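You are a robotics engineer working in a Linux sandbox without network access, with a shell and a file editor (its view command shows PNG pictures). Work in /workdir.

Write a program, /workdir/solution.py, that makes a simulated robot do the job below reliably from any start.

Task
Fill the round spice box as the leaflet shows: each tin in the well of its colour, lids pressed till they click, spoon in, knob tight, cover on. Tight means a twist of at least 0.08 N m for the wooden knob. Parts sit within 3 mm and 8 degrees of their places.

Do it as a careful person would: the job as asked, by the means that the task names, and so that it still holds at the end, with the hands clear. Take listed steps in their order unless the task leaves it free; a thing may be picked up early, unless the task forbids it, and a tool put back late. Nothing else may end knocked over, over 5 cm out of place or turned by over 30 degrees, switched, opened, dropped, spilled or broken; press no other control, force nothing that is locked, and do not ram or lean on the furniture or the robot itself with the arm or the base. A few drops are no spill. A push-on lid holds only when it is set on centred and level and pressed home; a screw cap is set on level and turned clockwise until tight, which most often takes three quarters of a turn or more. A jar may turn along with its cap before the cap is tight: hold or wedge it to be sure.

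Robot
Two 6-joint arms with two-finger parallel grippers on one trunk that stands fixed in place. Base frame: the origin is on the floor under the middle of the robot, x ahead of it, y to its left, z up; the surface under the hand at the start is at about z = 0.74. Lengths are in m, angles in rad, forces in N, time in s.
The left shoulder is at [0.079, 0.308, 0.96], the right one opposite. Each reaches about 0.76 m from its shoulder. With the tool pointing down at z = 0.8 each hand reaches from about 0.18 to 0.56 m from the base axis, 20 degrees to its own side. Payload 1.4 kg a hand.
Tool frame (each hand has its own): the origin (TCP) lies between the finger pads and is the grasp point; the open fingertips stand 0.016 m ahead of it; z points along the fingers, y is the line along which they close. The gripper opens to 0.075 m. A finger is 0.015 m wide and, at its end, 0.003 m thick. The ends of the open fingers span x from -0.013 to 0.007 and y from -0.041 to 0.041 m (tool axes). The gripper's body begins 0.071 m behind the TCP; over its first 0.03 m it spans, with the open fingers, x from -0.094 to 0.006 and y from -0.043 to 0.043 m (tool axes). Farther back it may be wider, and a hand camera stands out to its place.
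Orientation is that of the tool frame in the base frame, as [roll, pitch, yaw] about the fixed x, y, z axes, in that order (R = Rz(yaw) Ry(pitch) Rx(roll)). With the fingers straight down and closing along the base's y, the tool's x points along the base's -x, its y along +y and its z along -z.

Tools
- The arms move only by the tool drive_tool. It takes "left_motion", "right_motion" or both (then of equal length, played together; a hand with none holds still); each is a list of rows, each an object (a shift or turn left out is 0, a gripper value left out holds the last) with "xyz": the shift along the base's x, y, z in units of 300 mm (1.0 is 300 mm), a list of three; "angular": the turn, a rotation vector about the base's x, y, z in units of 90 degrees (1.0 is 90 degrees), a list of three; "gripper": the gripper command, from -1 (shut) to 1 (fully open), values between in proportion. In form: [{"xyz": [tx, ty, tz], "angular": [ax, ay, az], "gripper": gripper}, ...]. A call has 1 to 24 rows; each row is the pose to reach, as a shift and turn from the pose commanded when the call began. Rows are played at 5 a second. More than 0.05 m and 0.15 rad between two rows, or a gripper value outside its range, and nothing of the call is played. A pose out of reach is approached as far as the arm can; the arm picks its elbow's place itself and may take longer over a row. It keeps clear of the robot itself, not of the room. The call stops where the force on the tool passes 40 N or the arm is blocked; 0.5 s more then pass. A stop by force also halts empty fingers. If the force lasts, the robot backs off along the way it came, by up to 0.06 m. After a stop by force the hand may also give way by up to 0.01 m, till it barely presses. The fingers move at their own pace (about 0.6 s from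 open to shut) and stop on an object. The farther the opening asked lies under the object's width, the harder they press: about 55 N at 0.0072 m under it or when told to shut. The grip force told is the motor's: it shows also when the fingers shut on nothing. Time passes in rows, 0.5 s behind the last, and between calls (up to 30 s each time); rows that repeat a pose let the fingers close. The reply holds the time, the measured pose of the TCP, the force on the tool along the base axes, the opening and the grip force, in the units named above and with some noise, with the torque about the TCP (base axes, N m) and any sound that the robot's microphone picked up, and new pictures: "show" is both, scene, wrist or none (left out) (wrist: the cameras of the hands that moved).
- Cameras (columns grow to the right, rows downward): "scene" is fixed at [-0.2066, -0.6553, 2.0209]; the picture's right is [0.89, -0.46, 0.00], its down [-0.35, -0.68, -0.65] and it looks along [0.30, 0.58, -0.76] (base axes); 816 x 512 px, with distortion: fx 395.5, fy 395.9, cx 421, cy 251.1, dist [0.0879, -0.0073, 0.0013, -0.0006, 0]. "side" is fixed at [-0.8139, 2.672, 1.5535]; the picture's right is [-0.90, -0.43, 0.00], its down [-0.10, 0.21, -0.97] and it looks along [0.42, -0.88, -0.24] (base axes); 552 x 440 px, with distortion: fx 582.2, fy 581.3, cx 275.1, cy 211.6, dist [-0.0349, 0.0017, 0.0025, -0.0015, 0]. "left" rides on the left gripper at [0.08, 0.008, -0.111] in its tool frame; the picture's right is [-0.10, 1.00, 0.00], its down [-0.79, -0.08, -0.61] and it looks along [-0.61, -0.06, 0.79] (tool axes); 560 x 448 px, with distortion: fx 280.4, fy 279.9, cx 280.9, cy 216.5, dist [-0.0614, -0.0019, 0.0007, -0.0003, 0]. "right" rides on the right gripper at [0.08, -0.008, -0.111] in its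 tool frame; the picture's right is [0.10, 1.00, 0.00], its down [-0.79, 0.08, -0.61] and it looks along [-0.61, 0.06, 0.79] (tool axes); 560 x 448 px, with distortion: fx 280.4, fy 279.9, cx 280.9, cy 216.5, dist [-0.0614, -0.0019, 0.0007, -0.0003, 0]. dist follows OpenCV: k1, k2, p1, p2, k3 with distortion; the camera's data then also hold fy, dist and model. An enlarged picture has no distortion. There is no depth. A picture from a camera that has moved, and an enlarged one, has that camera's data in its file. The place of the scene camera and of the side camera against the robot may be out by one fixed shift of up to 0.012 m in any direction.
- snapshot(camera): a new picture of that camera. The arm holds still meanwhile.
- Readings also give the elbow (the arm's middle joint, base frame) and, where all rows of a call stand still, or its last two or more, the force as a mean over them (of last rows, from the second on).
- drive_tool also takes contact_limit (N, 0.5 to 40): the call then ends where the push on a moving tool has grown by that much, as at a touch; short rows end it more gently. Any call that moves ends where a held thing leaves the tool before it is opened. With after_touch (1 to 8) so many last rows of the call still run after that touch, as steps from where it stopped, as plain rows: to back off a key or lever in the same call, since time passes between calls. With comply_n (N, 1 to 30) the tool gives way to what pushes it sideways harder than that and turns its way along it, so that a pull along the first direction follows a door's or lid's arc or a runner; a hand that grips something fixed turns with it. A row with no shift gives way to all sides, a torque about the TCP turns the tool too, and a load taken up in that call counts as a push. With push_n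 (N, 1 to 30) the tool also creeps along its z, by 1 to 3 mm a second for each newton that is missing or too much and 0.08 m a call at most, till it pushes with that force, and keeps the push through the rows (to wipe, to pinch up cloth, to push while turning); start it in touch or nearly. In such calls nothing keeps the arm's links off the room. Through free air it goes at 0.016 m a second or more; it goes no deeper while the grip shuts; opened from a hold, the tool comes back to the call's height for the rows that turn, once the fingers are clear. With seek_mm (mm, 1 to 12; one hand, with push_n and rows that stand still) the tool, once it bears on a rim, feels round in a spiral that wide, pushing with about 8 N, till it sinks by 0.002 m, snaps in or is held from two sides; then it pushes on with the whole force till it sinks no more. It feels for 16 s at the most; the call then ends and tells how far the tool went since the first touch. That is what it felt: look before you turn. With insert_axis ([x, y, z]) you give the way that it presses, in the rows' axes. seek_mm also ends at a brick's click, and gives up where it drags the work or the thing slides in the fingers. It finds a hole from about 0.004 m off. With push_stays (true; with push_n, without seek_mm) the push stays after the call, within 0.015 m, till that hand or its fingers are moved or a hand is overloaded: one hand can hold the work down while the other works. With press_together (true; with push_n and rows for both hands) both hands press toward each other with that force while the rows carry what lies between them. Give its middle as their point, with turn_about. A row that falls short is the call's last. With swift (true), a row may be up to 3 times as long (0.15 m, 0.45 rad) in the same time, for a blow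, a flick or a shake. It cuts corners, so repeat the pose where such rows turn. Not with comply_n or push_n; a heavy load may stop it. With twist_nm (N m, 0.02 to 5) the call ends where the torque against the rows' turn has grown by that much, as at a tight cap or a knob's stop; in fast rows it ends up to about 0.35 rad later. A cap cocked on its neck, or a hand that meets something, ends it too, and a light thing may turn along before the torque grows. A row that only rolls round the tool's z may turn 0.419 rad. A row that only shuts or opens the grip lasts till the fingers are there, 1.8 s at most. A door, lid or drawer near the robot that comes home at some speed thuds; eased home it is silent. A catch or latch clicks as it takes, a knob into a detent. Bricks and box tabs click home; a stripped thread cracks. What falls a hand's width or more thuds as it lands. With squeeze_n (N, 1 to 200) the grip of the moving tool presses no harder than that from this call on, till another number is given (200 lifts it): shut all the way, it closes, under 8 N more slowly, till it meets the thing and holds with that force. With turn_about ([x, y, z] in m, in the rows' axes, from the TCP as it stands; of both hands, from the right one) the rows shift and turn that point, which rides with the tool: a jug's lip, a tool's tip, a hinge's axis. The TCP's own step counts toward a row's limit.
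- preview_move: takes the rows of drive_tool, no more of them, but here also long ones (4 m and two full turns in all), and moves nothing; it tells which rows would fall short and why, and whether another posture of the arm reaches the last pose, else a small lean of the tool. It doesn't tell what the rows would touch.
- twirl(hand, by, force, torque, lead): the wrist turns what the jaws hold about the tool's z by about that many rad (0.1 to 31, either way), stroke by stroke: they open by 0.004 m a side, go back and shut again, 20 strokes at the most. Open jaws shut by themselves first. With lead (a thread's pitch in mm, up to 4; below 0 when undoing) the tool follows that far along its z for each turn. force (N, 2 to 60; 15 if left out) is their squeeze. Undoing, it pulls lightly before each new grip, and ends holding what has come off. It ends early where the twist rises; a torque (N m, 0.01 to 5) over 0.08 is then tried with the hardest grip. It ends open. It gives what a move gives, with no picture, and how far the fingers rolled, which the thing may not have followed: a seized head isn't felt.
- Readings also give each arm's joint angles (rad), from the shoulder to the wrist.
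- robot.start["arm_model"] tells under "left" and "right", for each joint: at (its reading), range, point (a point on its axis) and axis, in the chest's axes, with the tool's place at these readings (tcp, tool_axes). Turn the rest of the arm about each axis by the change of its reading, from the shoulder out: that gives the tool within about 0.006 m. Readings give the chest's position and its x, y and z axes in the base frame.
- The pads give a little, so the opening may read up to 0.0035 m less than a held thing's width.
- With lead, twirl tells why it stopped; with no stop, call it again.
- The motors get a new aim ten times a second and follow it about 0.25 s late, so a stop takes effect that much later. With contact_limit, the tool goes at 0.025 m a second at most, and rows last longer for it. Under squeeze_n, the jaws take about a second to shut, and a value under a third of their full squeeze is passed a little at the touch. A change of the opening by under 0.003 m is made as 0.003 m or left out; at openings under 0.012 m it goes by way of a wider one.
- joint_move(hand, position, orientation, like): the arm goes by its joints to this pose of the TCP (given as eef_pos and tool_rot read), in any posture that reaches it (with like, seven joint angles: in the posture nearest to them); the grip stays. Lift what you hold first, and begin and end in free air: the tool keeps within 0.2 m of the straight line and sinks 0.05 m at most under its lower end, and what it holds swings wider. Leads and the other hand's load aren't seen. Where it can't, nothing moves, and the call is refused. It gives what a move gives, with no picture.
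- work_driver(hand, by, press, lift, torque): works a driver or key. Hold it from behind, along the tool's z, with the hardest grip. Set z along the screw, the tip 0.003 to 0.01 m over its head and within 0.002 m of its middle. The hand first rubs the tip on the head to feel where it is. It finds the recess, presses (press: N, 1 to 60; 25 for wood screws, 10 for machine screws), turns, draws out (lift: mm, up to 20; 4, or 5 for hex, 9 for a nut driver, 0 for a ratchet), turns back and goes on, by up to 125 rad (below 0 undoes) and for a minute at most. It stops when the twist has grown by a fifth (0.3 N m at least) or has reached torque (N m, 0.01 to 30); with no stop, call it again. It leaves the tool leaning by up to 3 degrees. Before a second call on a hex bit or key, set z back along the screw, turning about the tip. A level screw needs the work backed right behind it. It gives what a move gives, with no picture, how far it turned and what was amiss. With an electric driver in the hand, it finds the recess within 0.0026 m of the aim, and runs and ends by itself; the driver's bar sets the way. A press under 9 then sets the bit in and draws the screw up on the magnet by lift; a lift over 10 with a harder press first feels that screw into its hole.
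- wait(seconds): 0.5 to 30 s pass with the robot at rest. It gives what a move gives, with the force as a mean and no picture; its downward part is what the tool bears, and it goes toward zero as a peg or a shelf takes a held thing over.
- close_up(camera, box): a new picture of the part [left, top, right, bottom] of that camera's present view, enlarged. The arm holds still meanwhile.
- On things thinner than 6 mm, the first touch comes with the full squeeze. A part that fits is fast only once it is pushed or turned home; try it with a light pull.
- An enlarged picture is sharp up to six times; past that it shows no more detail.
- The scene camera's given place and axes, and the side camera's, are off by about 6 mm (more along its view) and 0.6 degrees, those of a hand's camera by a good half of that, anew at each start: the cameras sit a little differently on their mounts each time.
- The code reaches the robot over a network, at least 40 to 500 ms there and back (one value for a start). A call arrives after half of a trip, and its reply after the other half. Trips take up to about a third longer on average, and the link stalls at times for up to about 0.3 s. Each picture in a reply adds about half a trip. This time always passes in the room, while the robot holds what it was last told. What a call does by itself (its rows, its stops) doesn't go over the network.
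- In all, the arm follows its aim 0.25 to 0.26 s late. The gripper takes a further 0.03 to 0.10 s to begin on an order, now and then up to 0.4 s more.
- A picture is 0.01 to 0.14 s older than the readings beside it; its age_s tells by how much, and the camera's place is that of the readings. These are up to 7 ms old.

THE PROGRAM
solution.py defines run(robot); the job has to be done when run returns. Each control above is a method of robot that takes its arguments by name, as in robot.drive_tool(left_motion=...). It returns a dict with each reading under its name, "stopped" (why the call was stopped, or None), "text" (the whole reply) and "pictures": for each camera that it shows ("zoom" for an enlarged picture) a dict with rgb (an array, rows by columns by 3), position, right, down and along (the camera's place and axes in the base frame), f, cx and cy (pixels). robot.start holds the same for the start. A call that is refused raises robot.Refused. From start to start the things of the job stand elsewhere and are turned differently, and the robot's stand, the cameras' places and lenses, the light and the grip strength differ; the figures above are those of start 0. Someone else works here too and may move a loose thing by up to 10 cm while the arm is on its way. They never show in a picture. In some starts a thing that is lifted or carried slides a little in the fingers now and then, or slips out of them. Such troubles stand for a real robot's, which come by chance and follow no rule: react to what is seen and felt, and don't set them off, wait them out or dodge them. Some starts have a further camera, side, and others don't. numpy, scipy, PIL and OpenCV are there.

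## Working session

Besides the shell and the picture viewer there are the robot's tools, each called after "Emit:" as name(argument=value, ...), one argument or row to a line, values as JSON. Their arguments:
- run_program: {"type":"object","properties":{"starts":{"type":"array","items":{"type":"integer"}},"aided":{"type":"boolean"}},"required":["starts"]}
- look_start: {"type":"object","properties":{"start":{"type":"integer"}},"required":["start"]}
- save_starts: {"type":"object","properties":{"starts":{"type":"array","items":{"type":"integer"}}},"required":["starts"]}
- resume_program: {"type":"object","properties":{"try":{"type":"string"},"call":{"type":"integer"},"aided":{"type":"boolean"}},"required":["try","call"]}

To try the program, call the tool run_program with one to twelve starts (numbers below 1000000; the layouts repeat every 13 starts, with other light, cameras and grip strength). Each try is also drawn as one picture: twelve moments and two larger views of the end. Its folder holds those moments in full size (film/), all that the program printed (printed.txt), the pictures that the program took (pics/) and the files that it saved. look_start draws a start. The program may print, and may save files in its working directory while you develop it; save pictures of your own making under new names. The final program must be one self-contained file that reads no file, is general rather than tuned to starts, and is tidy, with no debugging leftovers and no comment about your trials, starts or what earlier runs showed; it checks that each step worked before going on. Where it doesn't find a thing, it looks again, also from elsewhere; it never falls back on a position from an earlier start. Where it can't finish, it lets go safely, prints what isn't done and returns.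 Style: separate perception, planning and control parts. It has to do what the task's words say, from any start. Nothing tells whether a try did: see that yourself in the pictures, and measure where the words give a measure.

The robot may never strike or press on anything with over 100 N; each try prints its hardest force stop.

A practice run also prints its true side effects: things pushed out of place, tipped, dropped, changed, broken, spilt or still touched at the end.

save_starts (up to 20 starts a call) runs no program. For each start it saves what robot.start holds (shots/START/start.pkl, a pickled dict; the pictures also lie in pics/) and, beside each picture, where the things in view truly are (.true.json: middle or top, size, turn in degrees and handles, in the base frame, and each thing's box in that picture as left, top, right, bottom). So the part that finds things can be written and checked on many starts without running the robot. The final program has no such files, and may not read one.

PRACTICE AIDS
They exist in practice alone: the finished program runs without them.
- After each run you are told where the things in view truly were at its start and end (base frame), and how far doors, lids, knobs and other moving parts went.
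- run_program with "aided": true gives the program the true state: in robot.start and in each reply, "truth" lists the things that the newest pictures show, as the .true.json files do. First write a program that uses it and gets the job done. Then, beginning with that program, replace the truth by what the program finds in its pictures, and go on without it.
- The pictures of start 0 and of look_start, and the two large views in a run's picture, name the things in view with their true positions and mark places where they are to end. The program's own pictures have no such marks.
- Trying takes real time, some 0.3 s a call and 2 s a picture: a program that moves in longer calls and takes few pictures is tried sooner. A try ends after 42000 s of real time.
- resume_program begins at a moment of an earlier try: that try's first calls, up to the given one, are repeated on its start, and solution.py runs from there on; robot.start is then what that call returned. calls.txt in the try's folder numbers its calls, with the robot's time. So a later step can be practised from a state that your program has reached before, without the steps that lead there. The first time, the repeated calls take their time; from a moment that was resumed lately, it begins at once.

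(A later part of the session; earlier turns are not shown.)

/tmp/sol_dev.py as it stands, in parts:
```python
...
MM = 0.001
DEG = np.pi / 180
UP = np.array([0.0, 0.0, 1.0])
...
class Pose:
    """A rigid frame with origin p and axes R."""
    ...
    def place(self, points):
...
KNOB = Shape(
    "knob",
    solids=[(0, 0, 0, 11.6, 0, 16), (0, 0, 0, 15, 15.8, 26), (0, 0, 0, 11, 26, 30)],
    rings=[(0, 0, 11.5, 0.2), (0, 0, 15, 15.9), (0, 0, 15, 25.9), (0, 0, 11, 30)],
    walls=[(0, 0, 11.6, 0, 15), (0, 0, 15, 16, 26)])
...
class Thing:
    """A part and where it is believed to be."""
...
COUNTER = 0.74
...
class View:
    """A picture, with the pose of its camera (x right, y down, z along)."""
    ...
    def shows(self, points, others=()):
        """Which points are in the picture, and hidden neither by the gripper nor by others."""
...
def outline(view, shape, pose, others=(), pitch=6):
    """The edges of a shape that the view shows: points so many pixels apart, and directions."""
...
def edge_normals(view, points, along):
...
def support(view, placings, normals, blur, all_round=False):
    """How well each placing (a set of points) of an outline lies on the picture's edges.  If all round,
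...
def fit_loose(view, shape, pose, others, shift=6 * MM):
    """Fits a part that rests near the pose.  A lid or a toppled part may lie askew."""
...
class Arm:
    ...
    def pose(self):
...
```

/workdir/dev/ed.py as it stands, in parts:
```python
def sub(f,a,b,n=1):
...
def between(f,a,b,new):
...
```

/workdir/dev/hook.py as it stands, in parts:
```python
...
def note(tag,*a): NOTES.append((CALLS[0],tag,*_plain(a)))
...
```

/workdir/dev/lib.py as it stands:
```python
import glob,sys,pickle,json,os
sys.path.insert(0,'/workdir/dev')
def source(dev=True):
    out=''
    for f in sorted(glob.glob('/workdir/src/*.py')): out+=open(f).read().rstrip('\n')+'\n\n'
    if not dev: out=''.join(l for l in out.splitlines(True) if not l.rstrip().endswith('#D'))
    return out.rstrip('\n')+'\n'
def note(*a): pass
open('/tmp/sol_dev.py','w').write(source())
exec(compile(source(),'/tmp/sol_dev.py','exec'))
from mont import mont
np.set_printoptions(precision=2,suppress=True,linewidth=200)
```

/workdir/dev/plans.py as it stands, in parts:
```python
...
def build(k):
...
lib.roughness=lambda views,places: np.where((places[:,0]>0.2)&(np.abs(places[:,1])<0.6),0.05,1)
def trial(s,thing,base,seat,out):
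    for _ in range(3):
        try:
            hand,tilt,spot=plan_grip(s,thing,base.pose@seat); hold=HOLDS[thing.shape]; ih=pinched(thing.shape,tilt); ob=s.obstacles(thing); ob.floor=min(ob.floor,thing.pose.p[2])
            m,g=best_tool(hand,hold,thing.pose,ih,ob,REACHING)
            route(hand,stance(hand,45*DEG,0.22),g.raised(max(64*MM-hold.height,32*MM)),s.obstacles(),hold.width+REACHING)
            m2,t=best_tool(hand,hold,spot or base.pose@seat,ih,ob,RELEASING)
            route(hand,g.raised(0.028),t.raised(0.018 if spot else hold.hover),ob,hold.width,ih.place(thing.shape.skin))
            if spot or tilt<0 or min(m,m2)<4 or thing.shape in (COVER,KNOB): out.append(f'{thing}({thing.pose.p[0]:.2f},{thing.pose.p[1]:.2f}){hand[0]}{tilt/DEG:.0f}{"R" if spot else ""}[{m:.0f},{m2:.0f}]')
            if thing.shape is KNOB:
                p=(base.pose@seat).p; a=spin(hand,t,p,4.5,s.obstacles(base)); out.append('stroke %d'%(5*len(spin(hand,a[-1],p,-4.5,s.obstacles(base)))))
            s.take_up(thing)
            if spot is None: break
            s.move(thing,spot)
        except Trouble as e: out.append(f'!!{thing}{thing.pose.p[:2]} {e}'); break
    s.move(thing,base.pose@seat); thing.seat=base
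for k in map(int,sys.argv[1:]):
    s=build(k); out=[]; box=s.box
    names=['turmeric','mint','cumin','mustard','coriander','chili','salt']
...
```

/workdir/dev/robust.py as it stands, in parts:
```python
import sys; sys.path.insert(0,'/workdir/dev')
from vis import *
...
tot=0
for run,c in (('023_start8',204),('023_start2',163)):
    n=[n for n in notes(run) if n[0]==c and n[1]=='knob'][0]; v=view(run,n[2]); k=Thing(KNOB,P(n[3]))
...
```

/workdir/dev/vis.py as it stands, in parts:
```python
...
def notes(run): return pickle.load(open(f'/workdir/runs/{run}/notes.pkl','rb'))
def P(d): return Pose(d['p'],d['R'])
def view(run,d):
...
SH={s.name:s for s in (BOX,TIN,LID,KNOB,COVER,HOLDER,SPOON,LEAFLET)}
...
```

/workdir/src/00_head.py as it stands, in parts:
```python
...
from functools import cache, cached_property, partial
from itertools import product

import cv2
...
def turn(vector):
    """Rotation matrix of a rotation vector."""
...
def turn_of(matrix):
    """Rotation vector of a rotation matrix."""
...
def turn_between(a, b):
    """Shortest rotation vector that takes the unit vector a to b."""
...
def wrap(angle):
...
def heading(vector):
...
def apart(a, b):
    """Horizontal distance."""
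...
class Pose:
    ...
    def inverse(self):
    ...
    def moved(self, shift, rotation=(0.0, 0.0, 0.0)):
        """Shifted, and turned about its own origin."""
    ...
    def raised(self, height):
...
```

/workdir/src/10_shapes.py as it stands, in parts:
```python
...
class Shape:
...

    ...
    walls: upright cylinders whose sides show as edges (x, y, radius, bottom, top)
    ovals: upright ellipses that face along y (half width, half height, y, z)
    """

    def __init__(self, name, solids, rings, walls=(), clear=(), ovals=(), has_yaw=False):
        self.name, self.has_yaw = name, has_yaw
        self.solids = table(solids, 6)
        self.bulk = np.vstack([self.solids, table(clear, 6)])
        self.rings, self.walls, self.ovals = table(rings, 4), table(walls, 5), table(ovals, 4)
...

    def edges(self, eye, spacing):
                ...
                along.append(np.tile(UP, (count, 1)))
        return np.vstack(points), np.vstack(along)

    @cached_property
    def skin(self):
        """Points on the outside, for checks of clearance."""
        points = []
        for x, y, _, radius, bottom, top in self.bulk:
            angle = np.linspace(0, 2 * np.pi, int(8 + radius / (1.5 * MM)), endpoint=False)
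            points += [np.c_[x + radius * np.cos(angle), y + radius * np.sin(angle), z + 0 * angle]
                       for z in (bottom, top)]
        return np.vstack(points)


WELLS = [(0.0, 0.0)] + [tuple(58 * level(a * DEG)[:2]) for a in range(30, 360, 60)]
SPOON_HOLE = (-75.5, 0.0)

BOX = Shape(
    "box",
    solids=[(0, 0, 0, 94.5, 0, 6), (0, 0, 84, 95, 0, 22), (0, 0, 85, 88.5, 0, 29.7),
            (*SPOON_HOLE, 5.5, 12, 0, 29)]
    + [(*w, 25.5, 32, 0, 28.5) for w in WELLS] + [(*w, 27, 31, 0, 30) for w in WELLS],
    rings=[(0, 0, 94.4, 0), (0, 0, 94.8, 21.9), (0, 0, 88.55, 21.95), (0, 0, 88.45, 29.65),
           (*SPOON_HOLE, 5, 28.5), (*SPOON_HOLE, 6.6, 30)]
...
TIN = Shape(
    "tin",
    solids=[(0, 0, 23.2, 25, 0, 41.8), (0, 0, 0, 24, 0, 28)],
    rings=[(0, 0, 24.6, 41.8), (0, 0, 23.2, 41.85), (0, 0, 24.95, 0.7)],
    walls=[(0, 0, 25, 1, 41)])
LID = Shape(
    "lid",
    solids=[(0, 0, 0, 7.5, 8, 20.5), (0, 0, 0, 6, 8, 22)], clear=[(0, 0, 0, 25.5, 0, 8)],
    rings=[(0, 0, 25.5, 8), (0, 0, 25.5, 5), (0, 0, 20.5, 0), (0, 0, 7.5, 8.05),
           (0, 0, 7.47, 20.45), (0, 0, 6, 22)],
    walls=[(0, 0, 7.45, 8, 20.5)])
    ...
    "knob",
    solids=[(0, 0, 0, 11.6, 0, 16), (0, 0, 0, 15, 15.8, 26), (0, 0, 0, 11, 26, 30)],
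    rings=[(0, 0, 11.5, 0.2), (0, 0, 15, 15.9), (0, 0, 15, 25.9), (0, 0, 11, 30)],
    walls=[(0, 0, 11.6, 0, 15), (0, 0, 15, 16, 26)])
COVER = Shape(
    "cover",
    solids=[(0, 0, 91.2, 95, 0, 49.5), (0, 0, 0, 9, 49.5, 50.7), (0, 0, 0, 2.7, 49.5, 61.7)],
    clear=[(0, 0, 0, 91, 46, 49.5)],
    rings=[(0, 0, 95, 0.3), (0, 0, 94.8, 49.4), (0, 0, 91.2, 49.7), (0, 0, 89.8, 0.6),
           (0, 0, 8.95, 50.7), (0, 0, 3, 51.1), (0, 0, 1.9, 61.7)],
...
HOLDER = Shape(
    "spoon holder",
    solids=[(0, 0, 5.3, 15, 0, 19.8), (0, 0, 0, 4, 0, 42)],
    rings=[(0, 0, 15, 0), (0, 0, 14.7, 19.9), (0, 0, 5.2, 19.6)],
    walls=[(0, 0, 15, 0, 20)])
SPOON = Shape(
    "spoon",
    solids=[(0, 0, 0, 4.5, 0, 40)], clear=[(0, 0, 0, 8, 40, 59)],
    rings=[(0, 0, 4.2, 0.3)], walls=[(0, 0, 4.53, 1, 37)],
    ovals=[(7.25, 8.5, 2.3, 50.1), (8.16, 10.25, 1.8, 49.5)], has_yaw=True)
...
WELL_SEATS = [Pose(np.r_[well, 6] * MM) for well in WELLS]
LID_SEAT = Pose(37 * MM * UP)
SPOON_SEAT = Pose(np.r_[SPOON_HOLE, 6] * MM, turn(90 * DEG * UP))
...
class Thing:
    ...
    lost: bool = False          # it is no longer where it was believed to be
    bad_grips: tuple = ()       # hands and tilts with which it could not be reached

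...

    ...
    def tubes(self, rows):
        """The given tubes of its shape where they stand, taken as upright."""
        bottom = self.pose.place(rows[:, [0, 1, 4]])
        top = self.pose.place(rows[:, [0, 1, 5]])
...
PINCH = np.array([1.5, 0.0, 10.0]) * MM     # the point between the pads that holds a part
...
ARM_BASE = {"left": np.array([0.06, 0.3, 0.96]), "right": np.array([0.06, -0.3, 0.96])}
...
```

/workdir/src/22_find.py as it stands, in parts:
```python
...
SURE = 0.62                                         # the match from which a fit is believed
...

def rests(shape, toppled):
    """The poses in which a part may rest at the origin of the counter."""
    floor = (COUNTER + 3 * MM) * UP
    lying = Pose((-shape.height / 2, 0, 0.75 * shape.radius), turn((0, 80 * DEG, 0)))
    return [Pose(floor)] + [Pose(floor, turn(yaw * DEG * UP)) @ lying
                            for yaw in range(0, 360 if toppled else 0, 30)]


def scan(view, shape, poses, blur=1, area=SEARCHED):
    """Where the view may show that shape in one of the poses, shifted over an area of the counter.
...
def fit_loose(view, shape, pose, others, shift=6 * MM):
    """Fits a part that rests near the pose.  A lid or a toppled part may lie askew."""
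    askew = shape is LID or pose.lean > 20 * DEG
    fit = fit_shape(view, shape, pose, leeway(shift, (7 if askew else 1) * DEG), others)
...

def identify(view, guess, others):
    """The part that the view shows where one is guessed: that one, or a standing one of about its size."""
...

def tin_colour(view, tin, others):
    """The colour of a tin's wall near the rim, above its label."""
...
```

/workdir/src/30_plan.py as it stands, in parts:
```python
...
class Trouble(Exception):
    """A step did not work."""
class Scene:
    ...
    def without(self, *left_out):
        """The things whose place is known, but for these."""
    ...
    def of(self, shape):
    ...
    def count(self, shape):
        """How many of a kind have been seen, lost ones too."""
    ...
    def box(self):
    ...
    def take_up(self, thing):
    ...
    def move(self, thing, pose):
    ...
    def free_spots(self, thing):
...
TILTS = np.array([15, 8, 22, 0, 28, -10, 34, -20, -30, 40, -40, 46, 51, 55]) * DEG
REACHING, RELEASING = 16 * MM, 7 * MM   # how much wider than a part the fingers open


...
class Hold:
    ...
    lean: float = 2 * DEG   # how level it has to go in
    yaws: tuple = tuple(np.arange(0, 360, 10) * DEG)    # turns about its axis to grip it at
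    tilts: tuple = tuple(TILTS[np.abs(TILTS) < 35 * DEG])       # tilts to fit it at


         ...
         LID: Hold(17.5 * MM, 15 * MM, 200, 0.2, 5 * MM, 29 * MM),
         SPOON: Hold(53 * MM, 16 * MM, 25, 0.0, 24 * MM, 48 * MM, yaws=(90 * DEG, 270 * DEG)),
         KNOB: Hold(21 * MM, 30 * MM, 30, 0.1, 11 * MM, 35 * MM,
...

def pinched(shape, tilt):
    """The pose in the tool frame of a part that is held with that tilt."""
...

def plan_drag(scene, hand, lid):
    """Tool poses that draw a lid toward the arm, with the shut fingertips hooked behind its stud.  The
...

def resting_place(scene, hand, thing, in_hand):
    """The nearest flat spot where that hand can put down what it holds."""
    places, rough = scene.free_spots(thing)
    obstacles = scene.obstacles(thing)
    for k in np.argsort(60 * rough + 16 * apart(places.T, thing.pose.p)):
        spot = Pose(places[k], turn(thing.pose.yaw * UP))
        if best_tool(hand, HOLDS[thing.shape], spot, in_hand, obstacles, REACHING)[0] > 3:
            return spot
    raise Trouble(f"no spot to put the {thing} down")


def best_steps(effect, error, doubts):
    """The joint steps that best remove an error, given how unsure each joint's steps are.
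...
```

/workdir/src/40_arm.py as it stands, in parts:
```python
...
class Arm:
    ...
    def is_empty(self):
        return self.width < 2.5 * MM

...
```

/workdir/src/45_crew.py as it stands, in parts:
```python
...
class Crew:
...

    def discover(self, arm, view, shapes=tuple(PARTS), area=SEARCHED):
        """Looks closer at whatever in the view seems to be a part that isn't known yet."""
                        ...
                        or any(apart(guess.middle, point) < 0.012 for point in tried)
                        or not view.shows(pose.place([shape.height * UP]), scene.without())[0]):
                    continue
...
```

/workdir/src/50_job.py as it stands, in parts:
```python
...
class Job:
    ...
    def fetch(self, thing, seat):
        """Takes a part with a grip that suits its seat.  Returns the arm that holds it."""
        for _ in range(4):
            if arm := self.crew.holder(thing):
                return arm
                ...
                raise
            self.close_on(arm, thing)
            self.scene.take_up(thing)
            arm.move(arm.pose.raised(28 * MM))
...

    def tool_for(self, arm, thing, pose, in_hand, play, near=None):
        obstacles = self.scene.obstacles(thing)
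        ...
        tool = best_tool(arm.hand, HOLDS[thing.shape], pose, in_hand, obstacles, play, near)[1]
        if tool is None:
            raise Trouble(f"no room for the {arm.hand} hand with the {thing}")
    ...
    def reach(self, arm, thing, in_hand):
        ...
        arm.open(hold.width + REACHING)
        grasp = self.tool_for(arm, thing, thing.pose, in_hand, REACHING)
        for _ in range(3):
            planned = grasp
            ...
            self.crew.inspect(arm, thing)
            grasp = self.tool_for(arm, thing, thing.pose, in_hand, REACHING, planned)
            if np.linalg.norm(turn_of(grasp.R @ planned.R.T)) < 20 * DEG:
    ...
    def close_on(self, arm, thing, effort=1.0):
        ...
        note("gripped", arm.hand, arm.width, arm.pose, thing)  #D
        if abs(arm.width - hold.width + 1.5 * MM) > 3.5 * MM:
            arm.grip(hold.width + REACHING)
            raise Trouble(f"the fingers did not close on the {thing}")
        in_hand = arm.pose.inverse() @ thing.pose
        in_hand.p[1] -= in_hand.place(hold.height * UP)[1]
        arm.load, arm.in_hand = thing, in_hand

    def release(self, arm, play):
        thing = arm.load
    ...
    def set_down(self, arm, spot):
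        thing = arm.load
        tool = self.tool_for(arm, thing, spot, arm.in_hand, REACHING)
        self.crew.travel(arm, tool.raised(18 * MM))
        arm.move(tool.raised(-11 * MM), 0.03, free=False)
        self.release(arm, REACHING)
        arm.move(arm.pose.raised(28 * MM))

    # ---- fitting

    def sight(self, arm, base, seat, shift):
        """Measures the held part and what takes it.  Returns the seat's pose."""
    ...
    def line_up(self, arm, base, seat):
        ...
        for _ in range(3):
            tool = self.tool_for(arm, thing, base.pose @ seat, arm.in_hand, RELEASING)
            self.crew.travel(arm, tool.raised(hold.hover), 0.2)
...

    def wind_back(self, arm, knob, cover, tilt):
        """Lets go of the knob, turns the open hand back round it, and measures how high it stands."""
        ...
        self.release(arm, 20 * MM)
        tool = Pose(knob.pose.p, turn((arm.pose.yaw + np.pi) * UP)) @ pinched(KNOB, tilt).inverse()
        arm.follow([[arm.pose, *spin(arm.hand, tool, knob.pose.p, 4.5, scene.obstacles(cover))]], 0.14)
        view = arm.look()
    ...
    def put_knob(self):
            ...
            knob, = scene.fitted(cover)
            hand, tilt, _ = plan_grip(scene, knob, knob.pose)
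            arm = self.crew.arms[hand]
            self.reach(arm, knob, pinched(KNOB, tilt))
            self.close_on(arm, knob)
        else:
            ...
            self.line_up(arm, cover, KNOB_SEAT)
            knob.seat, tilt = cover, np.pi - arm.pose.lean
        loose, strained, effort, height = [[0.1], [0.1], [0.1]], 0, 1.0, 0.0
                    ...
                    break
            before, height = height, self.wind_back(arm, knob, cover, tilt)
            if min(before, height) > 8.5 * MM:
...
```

View /workdir/v/a.png

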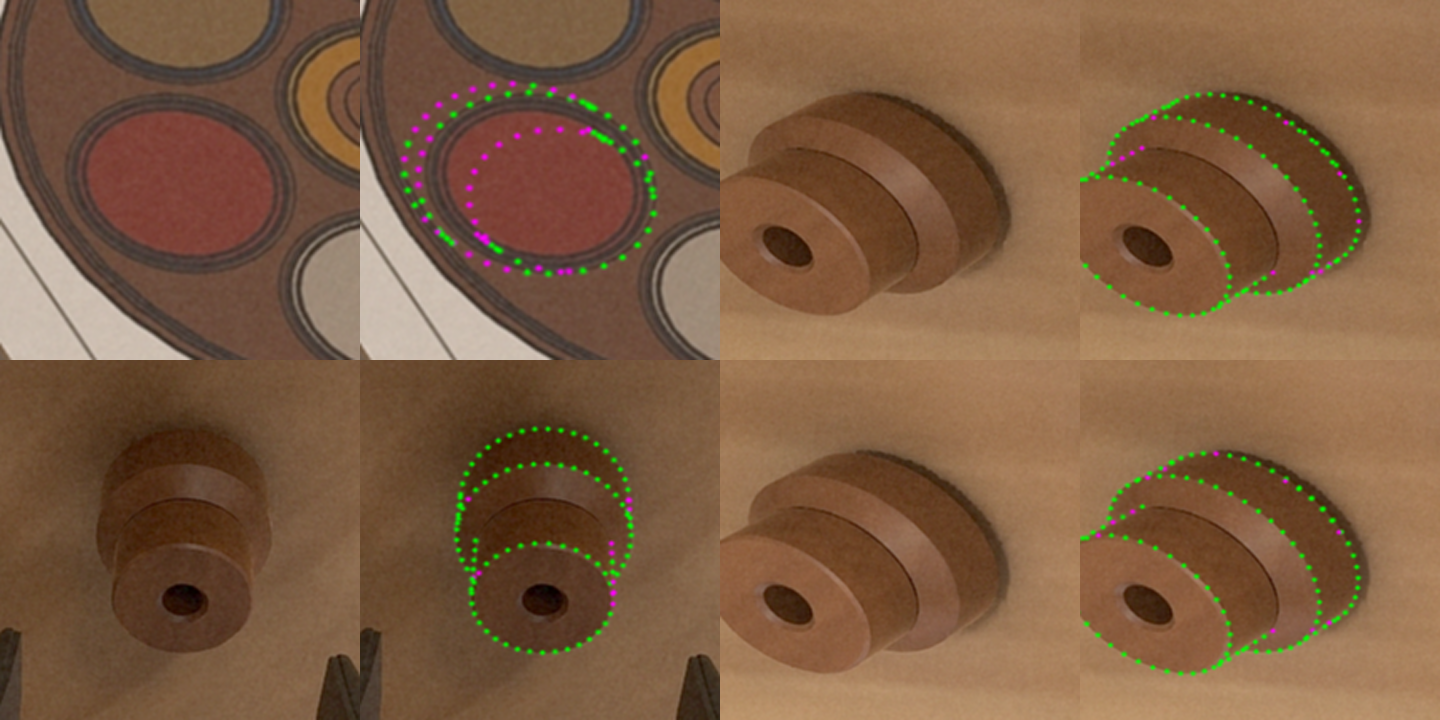

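```bash
cd /workdir && cat > /tmp/k.py <<'E'
import sys; sys.path.insert(0,'/workdir/dev')
from vis import *
from scipy.optimize import minimize
items=[]
for run,call in [('024_start3',76),('024_start3',420),('024_start3',437),('024_start3',440)]:
  for n in notes(run):
    if n[0]==call and n[1] in('discover','inspect'):
        v=view(run,n[2]); p=P(n[6] if n[1]=='discover' else n[4]); t=Thing(KNOB,p)
        ray=t.middle-v.pose.p; mid=v.pose.p+ray*(COUNTER+18*MM-v.pose.p[2])/ray[2]
        f=fit_loose(v,KNOB,Pose(mid+15*MM*UP,np.diag([1,-1,-1.])),[]); items.append((v,f.pose)); break
def ring(v,pose,r,z,half):
    a=np.linspace(0,2*np.pi,90,endpoint=False); pts=pose.place(np.c_[r*np.cos(a),r*np.sin(a),z+0*a]*MM); al=np.c_[-np.sin(a),np.cos(a),0*a]@pose.R.T
    if half: 
        k=((pts-pose.place(z*MM*UP))@(v.pose.p-pose.p))>0; pts,al=pts[k],al[k]
    k=v.shows(pts); pts,al=pts[k],al[k]
    return support(v,pts[None],edge_normals(v,pts,al),1)[0]
for name,rs,zs,half in [('hole',np.arange(2.5,4.6,0.1),np.arange(-0.5,1.6,0.25),0),('foot',np.arange(10.5,12.3,0.1),np.arange(-0.5,1.6,0.25),0),('neck',np.arange(10.4,12.1,0.1),np.arange(9,15,0.25),1)]:
    S=np.array([[[ring(v,p,r,z,half) for z in zs] for r in rs] for v,p in items])
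    for s in list(S)+[S.mean(0)]:
        i,j=np.unravel_index(s.argmax(),s.shape); print(name,'%.1f %.2f %.2f'%(rs[i],zs[j],s.max()),end=' | ')
    print()
E
python /tmp/k.py
```

```text
hole 3.3 0.50 1.13 | hole 3.3 0.50 1.03 | hole 3.3 0.50 1.18 | hole 3.3 0.50 1.00 | hole 3.3 0.50 1.09 | 
foot 11.5 0.25 1.09 | foot 11.5 0.25 0.91 | foot 11.5 0.25 1.11 | foot 11.5 0.25 0.83 | foot 11.5 0.25 0.99 | 
neck 11.6 11.75 0.87 | neck 11.1 12.50 0.61 | neck 11.6 11.75 0.90 | neck 10.8 13.00 0.59 | neck 11.6 11.75 0.73 | 
```

```bash
cd /workdir && python - <<'E'
import sys; sys.path.insert(0,'/workdir/dev')
from ed import *
sub('10_shapes.py','''    solids=[(0, 0, 0, 11.6, 0, 16), (0, 0, 0, 15, 15.8, 26), (0, 0, 0, 11, 26, 30)],
    rings=[(0, 0, 11.5, 0.2), (0, 0, 15, 15.9), (0, 0, 15, 25.9), (0, 0, 11, 30)],
    walls=[(0, 0, 11.6, 0, 15), (0, 0, 15, 16, 26)])''','''    solids=[(0, 0, 0, 11.6, 0, 16), (0, 0, 0, 15, 15.8, 26), (0, 0, 0, 11, 26, 30)],
    rings=[(0, 0, 3.3, 0.3), (0, 0, 11.5, 0.2), (0, 0, 11.6, 11.8), (0, 0, 15, 15.9), (0, 0, 15, 25.9),
           (0, 0, 11, 30)],
    walls=[(0, 0, 11.6, 0, 12), (0, 0, 15, 16, 26)])''')
E
cat dev/ed.py; python dev/pics.py 3 024_start3:588:discover 023_start2:57:discover 023_start2:82:inspect; tail -30 runs/024_start3/printed.txt
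```

```text
def sub(f,a,b,n=1):
    f='/workdir/'+f; s=open(f).read(); assert s.count(a)>=1,(f,a); assert n==0 or s.count(a)==n,(f,a,s.count(a)); open(f,'w').write(s.replace(a,b))
def between(f,a,b,new):
    f='/workdir/'+f; s=open(f).read(); assert s.count(a)==1,(f,a,s.count(a)); i=s.index(a); j=s.index(b,i) if b else len(s); open(f,'w').write(s[:i]+new+s[j:])
Trouble: the knob is not where it was.
Trouble: the knob is not on its stud.
Trouble: no knob is to be seen.
Trouble: the knob or its seat is out of reach.
Trouble: the knob or its seat is out of reach.
Trouble: the knob or its seat is out of reach.
Trouble: the knob or its seat is out of reach.
Trouble: the knob or its seat is out of reach.
Not done: the knob, the cover.
calls 595 real s 1836 cpu 418Traceback (most recent call last):
  File "<stdin>", line 3, in <module>
  File "/workdir/dev/ed.py", line 3, in sub
    f='/workdir/'+f; s=open(f).read(); assert s.count(a)>=1,(f,a); assert n==0 or s.count(a)==n,(f,a,s.count(a)); open(f,'w').write(s.replace(a,b))
                       ~~~~^^^
FileNotFoundError: [Errno 2] No such file or directory: '/workdir/10_shapes.py'
```

View /workdir/v/a.png

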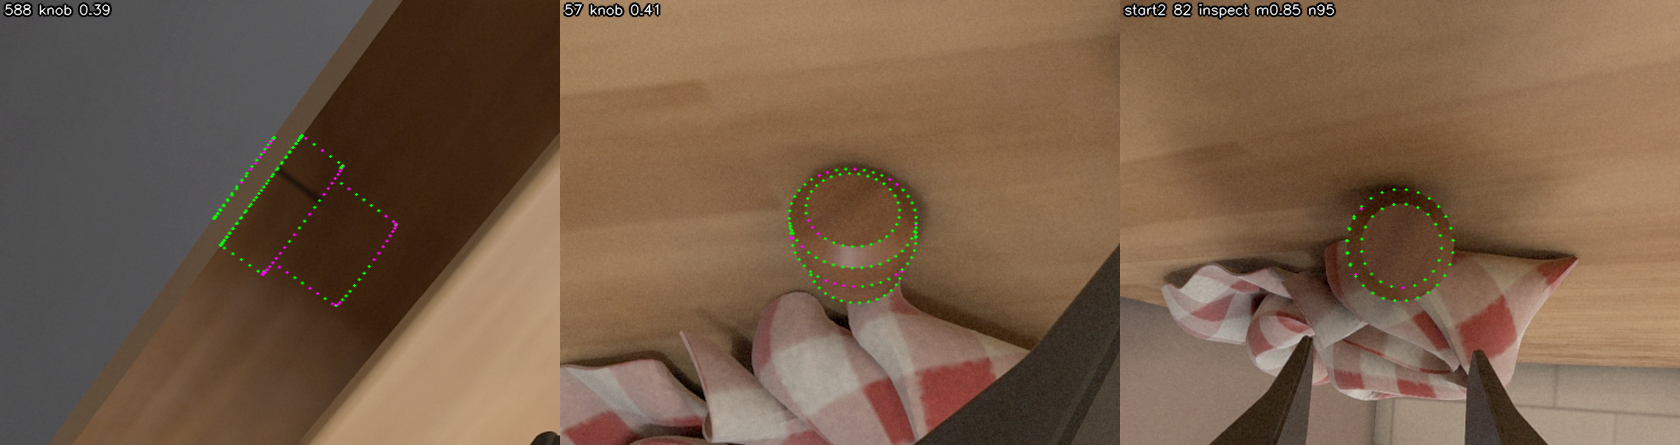

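```bash
cd /workdir && sed -i "s#f='/workdir/'+f#f='/workdir/'+(f if '/' in f else 'src/'+f)#" dev/ed.py && python - <<'E'
import sys; sys.path.insert(0,'/workdir/dev')
from ed import *
sub('10_shapes.py','''    solids=[(0, 0, 0, 11.6, 0, 16), (0, 0, 0, 15, 15.8, 26), (0, 0, 0, 11, 26, 30)],
    rings=[(0, 0, 11.5, 0.2), (0, 0, 15, 15.9), (0, 0, 15, 25.9), (0, 0, 11, 30)],
    walls=[(0, 0, 11.6, 0, 15), (0, 0, 15, 16, 26)])''','''    solids=[(0, 0, 0, 11.6, 0, 16), (0, 0, 0, 15, 15.8, 26), (0, 0, 0, 11, 26, 30)],
    rings=[(0, 0, 3.3, 0.3), (0, 0, 11.5, 0.2), (0, 0, 11.6, 11.8), (0, 0, 15, 15.9), (0, 0, 15, 25.9),
           (0, 0, 11, 30)],
    walls=[(0, 0, 11.6, 0, 12), (0, 0, 15, 16, 26)])''')
E
cat > /tmp/k.py <<'E'
import sys; sys.path.insert(0,'/workdir/dev')
from vis import *
import collections
R=collections.defaultdict(list)
for run in ['023_start2','023_start8','024_start3','024_start4','024_start7','024_start9']:
  for n in notes(run):
    if n[1]=='discover' and n[6]:
        v=view(run,n[2]); sh=SH[n[6]['shape']]; f=fit_loose(v,sh,P(n[6]),[],2*MM)
        pts,al=outline(v,sh,f.pose)
        s=support(v,pts[None],edge_normals(v,pts,al),1,True)[0]
        low=f.pose.place(sh.skin)[:,2].min()-COUNTER
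        R[sh.name].append((round(float(s),2),round(float(f.match),2),round(f.pose.lean/DEG),round(low/MM),run[4:],n[0]))
for k,v in R.items():
    print(k,len(v),'low',min(x[3] for x in v),max(x[3] for x in v),'lean',max(x[2] for x in v)); print('   ',sorted(v)[:12 if k=='knob' else 4])
E
python /tmp/k.py
```

```text
lid 76 low -15 7 lean 19
    [(0.72, 0.74, 0, 2, 'start2', 38), (0.73, 0.72, 18, -1, 'start2', 61), (0.75, 0.71, 2, 0, 'start7', 40), (0.77, 0.83, 0, -6, 'start4', 53)]
tin 46 low -11 7 lean 1
    [(0.77, 0.86, 0, 2, 'start9', 43), (0.81, 0.82, 0, 4, 'start3', 36), (0.86, 0.83, 1, 5, 'start2', 46), (0.93, 0.91, 1, 7, 'start3', 44)]
cover 6 low 5 8 lean 0
    [(0.88, 0.91, 0, 6, 'start3', 50), (0.9, 0.83, 0, 7, 'start2', 52), (0.92, 0.87, 0, 8, 'start4', 35), (0.93, 0.85, 0, 5, 'start9', 41)]
spoon holder 6 low 3 6 lean 2
    [(0.87, 0.8, 2, 6, 'start3', 54), (0.91, 0.77, 2, 6, 'start2', 54), (0.96, 0.84, 2, 6, 'start4', 39), (1.0, 0.88, 1, 3, 'start9', 38)]
knob 9 low -10 7 lean 87
    [(0.11, 0.6, 87, 6, 'start3', 588), (0.47, 0.64, 1, -10, 'start3', 76), (0.49, 0.66, 1, -10, 'start3', 437), (0.66, 0.76, 74, -2, 'start2', 57), (0.71, 0.62, 58, -6, 'start3', 65), (0.81, 0.85, 0, 5, 'start4', 52), (1.08, 0.9, 0, 5, 'start9', 37), (1.08, 0.9, 0, 7, 'start7', 38), (1.17, 0.96, 0, -1, 'start8', 40)]
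```

```bash
cd /workdir && cp -r src /tmp/src_024 && python - <<'E'
import sys; sys.path.insert(0,'/workdir/dev')
from ed import *
f='00_head.py'
sub(f,'from itertools import product\n','from itertools import islice, product\nfrom typing import NamedTuple\n')
f='10_shapes.py'
sub(f,'''    ovals: upright ellipses that face along y (half width, half height, y, z)
    """

    def __init__(self, name, solids, rings, walls=(), clear=(), ovals=(), has_yaw=False):
        self.name, self.has_yaw = name, has_yaw
''','''    ovals: upright ellipses that face along y (half width, half height, y, z)
    leans: how far its axis is from upright when it rests, in degrees
    """

    def __init__(self, name, solids, rings, walls=(), clear=(), ovals=(), has_yaw=False, leans=(0,)):
        self.name, self.has_yaw, self.leans = name, has_yaw, np.array(leans) * DEG
''')
sub(f,'''        return np.vstack(points)


WELLS =''','''        return np.vstack(points)

    def lowest(self, pose):
        return pose.place(self.skin)[:, 2].min()

    def resting(self, place, lean=0.0, yaw=0.0):
        """Its pose on a place, with its middle above it, when it leans so far toward the yaw."""
        R = turn(yaw * UP) @ turn((0, lean, 0))
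        return Pose(place - np.r_[self.height / 2 * R[:2, 2], self.lowest(Pose(R=R))], R)

    def restings(self, place, lean):
        yaws = range(0, 360, 30) if 0 < lean < np.pi else (0,)
        return [self.resting(place, lean, yaw * DEG) for yaw in yaws]

    def settled(self, pose):
        """The pose that it falls into when it is let go of."""
        place = np.r_[pose.place(self.height / 2 * UP)[:2], self.lowest(pose)]
        return self.resting(place, self.leans[np.abs(self.leans - pose.lean).argmin()], heading(pose.axis))


TOPPLED = 25 * DEG
WELLS =''')
sub(f,'''    walls=[(0, 0, 11.6, 0, 12), (0, 0, 15, 16, 26)])''','''    walls=[(0, 0, 11.6, 0, 12), (0, 0, 15, 16, 26)], leans=(0, 78, 180))''')
sub(f,'''    bad_grips: tuple = ()       # hands and tilts with which it could not be reached''','''    bad_grips: tuple = ()       # grips with which it could not be reached''')
sub(f,'''        """The given tubes of its shape where they stand, taken as upright."""
''','''        """The given tubes of its shape where they stand, or one round it all if it has toppled."""
        if self.pose.lean > TOPPLED:
            (x, y, z), size = self.middle, max(self.shape.radius, self.shape.height / 2)
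            return np.array([[x, y, 0, size, z - size, z + size]])
''')
f='22_find.py'
between(f,'def rests(shape, toppled):','def scan(','''def rests(shape, toppled):
    """The poses in which a part may rest at the origin of the counter."""
    return [pose for lean in (shape.leans if toppled else (0,))
            for pose in shape.restings((COUNTER + 3 * MM) * UP, lean)]


''')
sub(f,'askew = shape is LID or pose.lean > 20 * DEG','askew = shape is LID or pose.lean > TOPPLED')
between(f,'def identify(view, guess, others):','def tin_colour(','''def believable(view, shape, fit, others):
    """Whether a fit shows most of a part, with edges all round, in a pose in which it can rest."""
    if fit.count <= max(40, 0.6 * len(outline(View(view.picture, view.pose), shape, fit.pose)[0])):
        return False
    points, along = outline(view, shape, fit.pose, others)
    return (np.abs(shape.leans - fit.pose.lean).min() < (TOPPLED if shape is LID else 15 * DEG)
            and support(view, points[None], edge_normals(view, points, along), 1, all_round=True) > 0.5)


def identify(view, guess, others):
    """The part that the view shows where one is guessed: that one, or another of about its size."""
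    guesses, ray = [guess], guess.middle - view.pose.p
    for shape, lean in (TIN, 0), (HOLDER, 0), (KNOB, 0), (KNOB, np.pi), (LID, 0):
        middle = view.pose.p + ray * (COUNTER + 3 * MM + shape.height / 2 - view.pose.p[2]) / ray[2]
        if guess.shape is not COVER and (shape is not guess.shape or abs(guess.pose.lean - lean) > DEG):
            guesses.append(Thing(shape, shape.resting(middle - shape.height / 2 * UP, lean)))
    best_match, best = SURE, None
    for thing in guesses:
        fit = fit_loose(view, thing.shape, thing.pose, others)
        if fit.match > best_match and believable(view, thing.shape, fit, others):
            best_match, best = fit.match, Thing(thing.shape, fit.pose)
    if best is not None and best.shape is TIN:
        best.colour = tin_colour(view, best, others)
    return best if best is None or best.shape is not TIN or best.colour is not None else None


''')
f='30_plan.py'
sub(f,'''REACHING, RELEASING = 16 * MM, 7 * MM   # how much wider than a part the fingers open
''','''TUMBLE = 80 * DEG                       # how far one grip can turn a part over
REACHING, RELEASING = 16 * MM, 7 * MM   # how much wider than a part the fingers open
''')
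sub(f,'''    yaws: tuple = tuple(np.arange(0, 360, 10) * DEG)    # turns about its axis to grip it at
    tilts: tuple = tuple(TILTS[np.abs(TILTS) < 35 * DEG])       # tilts to fit it at
''','''    yaws: tuple = tuple(np.arange(0, 360, 10) * DEG)        # turns about its axis to take it at
    tilts: tuple = tuple(TILTS[np.abs(TILTS) < 35 * DEG])   # tilts to fit it at
''')
sub(f,'''SPOON: Hold(53 * MM, 16 * MM, 25, 0.0, 24 * MM, 48 * MM, yaws=(90 * DEG, 270 * DEG)),''','''SPOON: Hold(53 * MM, 5.5 * MM, 25, 0.0, 24 * MM, 48 * MM,
                     yaws=tuple(np.arange(-30, 31, 10) * DEG)),''')
between(f,'def pinched(shape, tilt):','def plan_drag(','''class Grip(NamedTuple):
    """A way to hold a part: the hand, its tilt against the part's axis, and the side it comes from."""
    hand: str
    tilt: float
    side: float = 0.0

    def in_hand(self, shape):
        """The pose of the part in the tool frame."""
        R = tool_axes(self.side, self.tilt).T
        return Pose(PINCH - R @ (HOLDS[shape].height * UP), R)


def grips(shape, tilts, lean=0.0):
    """The grips on a part that leans so far in which the tool has those tilts."""
    leans = (lean, -lean) if lean > TOPPLED else (0.0,)
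    sides = (0.0, np.pi) if shape.has_yaw else (0.0,)
    return [Grip(hand, wrap(tilt + lean), side)
            for hand, tilt, lean, side in product(ARM_BASE, tilts, leans, sides)]


def best_tool(hand, shape, pose, in_hand, obstacles, fitting=False, near=None):
    """The best tool pose that takes or fits a part at that pose, up to a yaw, and its merit."""
    hold, best_merit, best = HOLDS[shape], -np.inf, None
    for yaw in (0.0,) if fitting and shape.has_yaw else hold.yaws:
        tool = pose @ Pose(R=turn(yaw * UP)) @ in_hand.inverse()
        reach = min(joint_room(hand, tool),
                    joint_room(hand, tool.raised(max(hold.hover, 0.04))) + 3 * DEG)
        if reach < 0:
            continue
        joints = inverse(hand, tool) / DEG
        merit = 0.4 * min(reach / DEG, 12) + 0.07 * min(joints[2] - 58, 0) - 0.03 * sum(abs(joints[4:]))
        if shape.has_yaw:
            merit -= 0.1 * abs(yaw) / DEG
        if near is not None:
            merit -= 0.1 * np.linalg.norm(turn_of(tool.R @ near.R.T)) / DEG
        if merit + 9 > best_merit:
            width = hold.width + (RELEASING if fitting else REACHING)
            room = obstacles.room(tool.raised(6 * MM), width) / MM
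            merit += min(room, 9) - 2 * max(0, 4 - room)
            if room > 1 and merit > best_merit:
                best_merit, best = merit, tool
    return best_merit, best


def plan_grip(scene, thing, seat):
    """The grip to take a part with, and the pose to regrip it at if no grip suits both how it lies
    and its seat.  A toppled part is stood up, or else turned so that the next grip can do that."""
    shape, obstacles = thing.shape, scene.obstacles(thing)
    obstacles.floor = min(obstacles.floor, shape.lowest(thing.pose))

    def merits(pose, candidates, fitting=False):
        rated = {}
        for grip in candidates:
            if abs(abs(grip.tilt) - pose.lean) < TILTS.max() + 2 * DEG:
                merit, tool = best_tool(grip.hand, shape, pose, grip.in_hand(shape), obstacles, fitting)
                if tool is not None:
                    rated[grip] = merit - 0.004 * (math.asin(-tool.R[2, 0]) / DEG - 13) ** 2
        return rated

    def best_of(first, second):
        return max(((first[grip] + second[grip], grip) for grip in first if grip in second),
                   default=(-np.inf, None))

    def onward(pose, place):
        """The merit of the next grip, once the part rests in that pose."""
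        if pose.lean < TOPPLED:
            return best_of(merits(pose, fitting), fitting)[0]
        again = merits(pose, grips(shape, TILTS, pose.lean))
        return max(best_of(again, merits(spot, again))[0]
                   for spot in shape.restings(place, max(0, pose.lean - TUMBLE)))

    lean = thing.pose.lean
    taking = merits(thing.pose, grips(shape, TILTS, lean))
    taking = {grip: merit - 8 * thing.bad_grips.count(grip) for grip, merit in taking.items()}
    fitting = merits(seat, grips(shape, HOLDS[shape].tilts), fitting=True)
    if not taking or not fitting:
        raise Trouble(f"the {thing} or its seat is out of reach")
    if grip := best_of(taking, fitting)[1]:
        return grip, None
    places, rough = scene.free_spots(thing)
    costs = 60 * rough + 8 * (apart(places.T, thing.pose.p) + apart(places.T, seat.p))
    for goal in (max(0, lean - TUMBLE), lean) if lean > TOPPLED else (0,):
        options = []
        spots = ((k, spot) for k in np.argsort(costs) for spot in shape.restings(places[k], goal))
        for k, spot in islice(spots, 1000):
            merit, grip = best_of(taking, merits(spot, taking))
            if grip and (merit := merit + onward(shape.settled(spot), places[k])) > -np.inf:
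                options.append((merit - costs[k], (grip, spot)))
            if len(options) == (24 if goal else 6):
                break
        if options:
            return max(options, key=lambda option: option[0])[1]
    raise Trouble(f"no spot to regrip the {thing} at")


''')
between(f,'def resting_place(','def best_steps(','''def resting_place(scene, hand, thing, in_hand):
    """The pose on the nearest flat spot in which that hand can put down what it holds."""
    places, rough = scene.free_spots(thing)
    shape, obstacles = thing.shape, scene.obstacles(thing)
    for k, lean in product(np.argsort(60 * rough + 16 * apart(places.T, thing.pose.p)), shape.leans):
        for spot in shape.restings(places[k], lean):
            if best_tool(hand, shape, spot, in_hand, obstacles)[0] > 3:
                return spot
    raise Trouble(f"no spot to put the {thing} down")


''')
f='40_arm.py'
sub(f,'return self.width < 2.5 * MM','return self.width < 1.5 * MM')
f='45_crew.py'
sub(f,'''                        or not view.shows(pose.place([shape.height * UP]), scene.without())[0]):''','''                        or not view.shows(guess.middle + [shape.height / 2 * UP], scene.without())[0]):''')
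f='50_job.py'
between(f,'        for _ in range(4):\n            if arm := self.crew.holder(thing):','            self.close_on(arm, thing)\n            self.scene.take_up','''        for _ in range(6):
            if arm := self.crew.holder(thing):
                return arm
            grip, spot = plan_grip(self.scene, thing, seat)
            note("plan", thing, grip.hand, grip.tilt / DEG, spot)  #D
            arm = self.crew.arms[grip.hand]
            try:
                self.reach(arm, thing, grip.in_hand(thing.shape))
            except Stopped:
                thing.bad_grips += grip,
                raise
''')
between(f,'    def tool_for(','        if tool is None:','''    def tool_for(self, arm, thing, pose, in_hand, fitting=False, near=None):
        obstacles = self.scene.obstacles(thing)
        obstacles.floor = min(obstacles.floor, thing.shape.lowest(pose))
        tool = best_tool(arm.hand, thing.shape, pose, in_hand, obstacles, fitting, near)[1]
''')
sub(f,'thing.pose, in_hand, REACHING)\n','thing.pose, in_hand)\n')
sub(f,'thing.pose, in_hand, REACHING, planned)','thing.pose, in_hand, near=planned)')
sub(f,'if abs(arm.width - hold.width + 1.5 * MM) > 3.5 * MM:','if arm.is_empty or abs(arm.width - hold.width + 1.5 * MM) > 3.5 * MM:')
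sub(f,'''        in_hand = arm.pose.inverse() @ thing.pose
        in_hand.p[1]''','''        in_hand = arm.pose.inverse() @ thing.pose
        if thing.shape.has_yaw:     # the pads have turned it flat
            across = in_hand.R[:, 1]
            in_hand = in_hand.moved(0, turn_between(across, (0, np.sign(across[1]), 0)))
        in_hand.p[1]''')
sub(f,'self.tool_for(arm, thing, spot, arm.in_hand, REACHING)','self.tool_for(arm, thing, spot, arm.in_hand)')
sub(f,'''        self.release(arm, REACHING)
        arm.move(arm.pose.raised(28 * MM))

    # ---- fitting''','''        self.release(arm, REACHING)
        if spot.lean > 0:
            thing.pose = thing.shape.settled(thing.pose)
        arm.move(arm.pose.raised(28 * MM))

    # ---- fitting''')
sub(f,'base.pose @ seat, arm.in_hand, RELEASING)','base.pose @ seat, arm.in_hand, fitting=True)')
sub(f,'''        tool = Pose(knob.pose.p, turn((arm.pose.yaw + np.pi) * UP)) @ pinched(KNOB, tilt).inverse()
''','''        tool = Pose(knob.pose.p, turn((arm.pose.yaw + np.pi) * UP)) @ grip.in_hand(KNOB).inverse()
''')
sub(f,'def wind_back(self, arm, knob, cover, tilt):','def wind_back(self, arm, knob, cover, grip):')
sub(f,'''            hand, tilt, _ = plan_grip(scene, knob, knob.pose)
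            arm = self.crew.arms[hand]
            self.reach(arm, knob, pinched(KNOB, tilt))
''','''            grip, _ = plan_grip(scene, knob, knob.pose)
            arm = self.crew.arms[grip.hand]
            self.reach(arm, knob, grip.in_hand(KNOB))
''')
sub(f,'knob.seat, tilt = cover, np.pi - arm.pose.lean','knob.seat, grip = cover, Grip(arm.hand, np.pi - arm.pose.lean)')
sub(f,'self.wind_back(arm, knob, cover, tilt)','self.wind_back(arm, knob, cover, grip)')
# offline planner check
f='dev/plans.py'
between(f,'def trial(s,thing,base,seat,out):','for k in map(int,sys.argv[1:]):','''def trial(s,thing,base,seat,out):
    for _ in range(5):
        try:
            grip,spot=plan_grip(s,thing,base.pose@seat); hand,tilt,_=grip; sh=thing.shape; hold=HOLDS[sh]; ih=grip.in_hand(sh); ob=s.obstacles(thing); ob.floor=min(ob.floor,sh.lowest(thing.pose))
            m,g=best_tool(hand,sh,thing.pose,ih,ob)
            route(hand,stance(hand,45*DEG,0.22),g.raised(max(64*MM-hold.height,32*MM)),s.obstacles(),hold.width+REACHING)
            m2,t=best_tool(hand,sh,spot or base.pose@seat,ih,ob,spot is None)
            route(hand,g.raised(0.028),t.raised(0.018 if spot else hold.hover),ob,hold.width,ih.place(sh.skin))
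            wt=lambda p:'%.0f/%.0f'%(math.asin(-p.R[2,0])/DEG,wrap(heading(p.R[:,1])-np.pi/2)/DEG)
            if spot or tilt<0 or min(m,m2)<4 or sh in (COVER,KNOB,SPOON): out.append(f'{thing}({thing.pose.p[0]:.2f},{thing.pose.p[1]:.2f}){hand[0]}{wt(g)}>{wt(t)}{"R" if spot else ""}[{m:.0f},{m2:.0f}]')
            if sh is KNOB and spot is None:
                p=(base.pose@seat).p; a=spin(hand,t,p,4.5,s.obstacles(base)); out.append('stroke %d'%(5*len(spin(hand,a[-1],p,-4.5,s.obstacles(base)))))
            s.take_up(thing)
            if spot is None: break
            s.move(thing,sh.settled(spot))
        except Trouble as e: out.append(f'!!{thing}{thing.pose.p[:2]} {e}'); break
    s.move(thing,base.pose@seat); thing.seat=base
''')
sub(f,'for k in map(int,sys.argv[1:]):','for k in map(int,sys.argv[1:] if __name__=="__main__" else ()):')
E
cat > /tmp/k.py <<'E'
import sys,time; sys.path.insert(0,'/workdir/dev')
from plans import *
def filled(k):
    s=build(k); box=s.box
    s.things=[t for t in s.things if t.shape not in (TIN,LID)]
    for w in WELL_SEATS: s.things+=[Thing(TIN,box.pose@w,seat=box),Thing(LID,box.pose@w@LID_SEAT,seat=box)]
    return s
if __name__=='__main__':
  for k in range(13):
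    s=filled(k); out=[]
    sp=Thing(SPOON,Pose(s.of(HOLDER)[0].pose.p,SPOON_SEAT.R),seat=s.of(HOLDER)[0]); s.things.append(sp); trial(s,sp,s.box,SPOON_SEAT,out)
    print(k,s.box.pose.p,out,flush=True)
E
python /tmp/k.py
```

```text
0 [ 0.45 -0.01  0.74] ['spoon(0.44,-0.38)r-0/90>-0/90[11,11]']
1 [ 0.39 -0.06  0.74] ['spoon(0.39,-0.43)r-0/80>-0/85[10,12]']
2 [ 0.53 -0.09  0.74] ['spoon(0.54,-0.48)r-0/90>-0/67[8,10]']
3 [ 0.45 -0.09  0.74] ['spoon(0.44,-0.53)r-0/70>-0/83[9,12]']
4 [0.43 0.02 0.74] ['spoon(0.43,-0.36)r-0/90>-0/93[11,12]']
5 [0.47 0.04 0.74] ['spoon(0.43,-0.36)r15/90>15/67[10,11]']
6 [ 0.45 -0.03  0.74] ['spoon(0.42,-0.49)r-0/70>-0/93[9,11]']
7 [0.52 0.06 0.74] ['spoon(0.48,-0.37)r15/90>15/99[10,8]']
8 [0.5  0.01 0.74] ['spoon(0.49,-0.37)r8/90>8/92[11,10]']
9 [0.48 0.09 0.74] ['spoon(0.49,-0.33)r22/90>22/87[10,10]']
10 [ 0.42 -0.04  0.74] ['spoon(0.37,-0.50)r-0/70>-0/96[9,11]']
11 [ 0.46 -0.05  0.74] ['spoon(0.41,-0.43)r-0/80>-0/99[10,11]']
12 [ 0.41 -0.1   0.74] ['spoon(0.39,-0.46)r-0/80>-0/96[10,11]']
```

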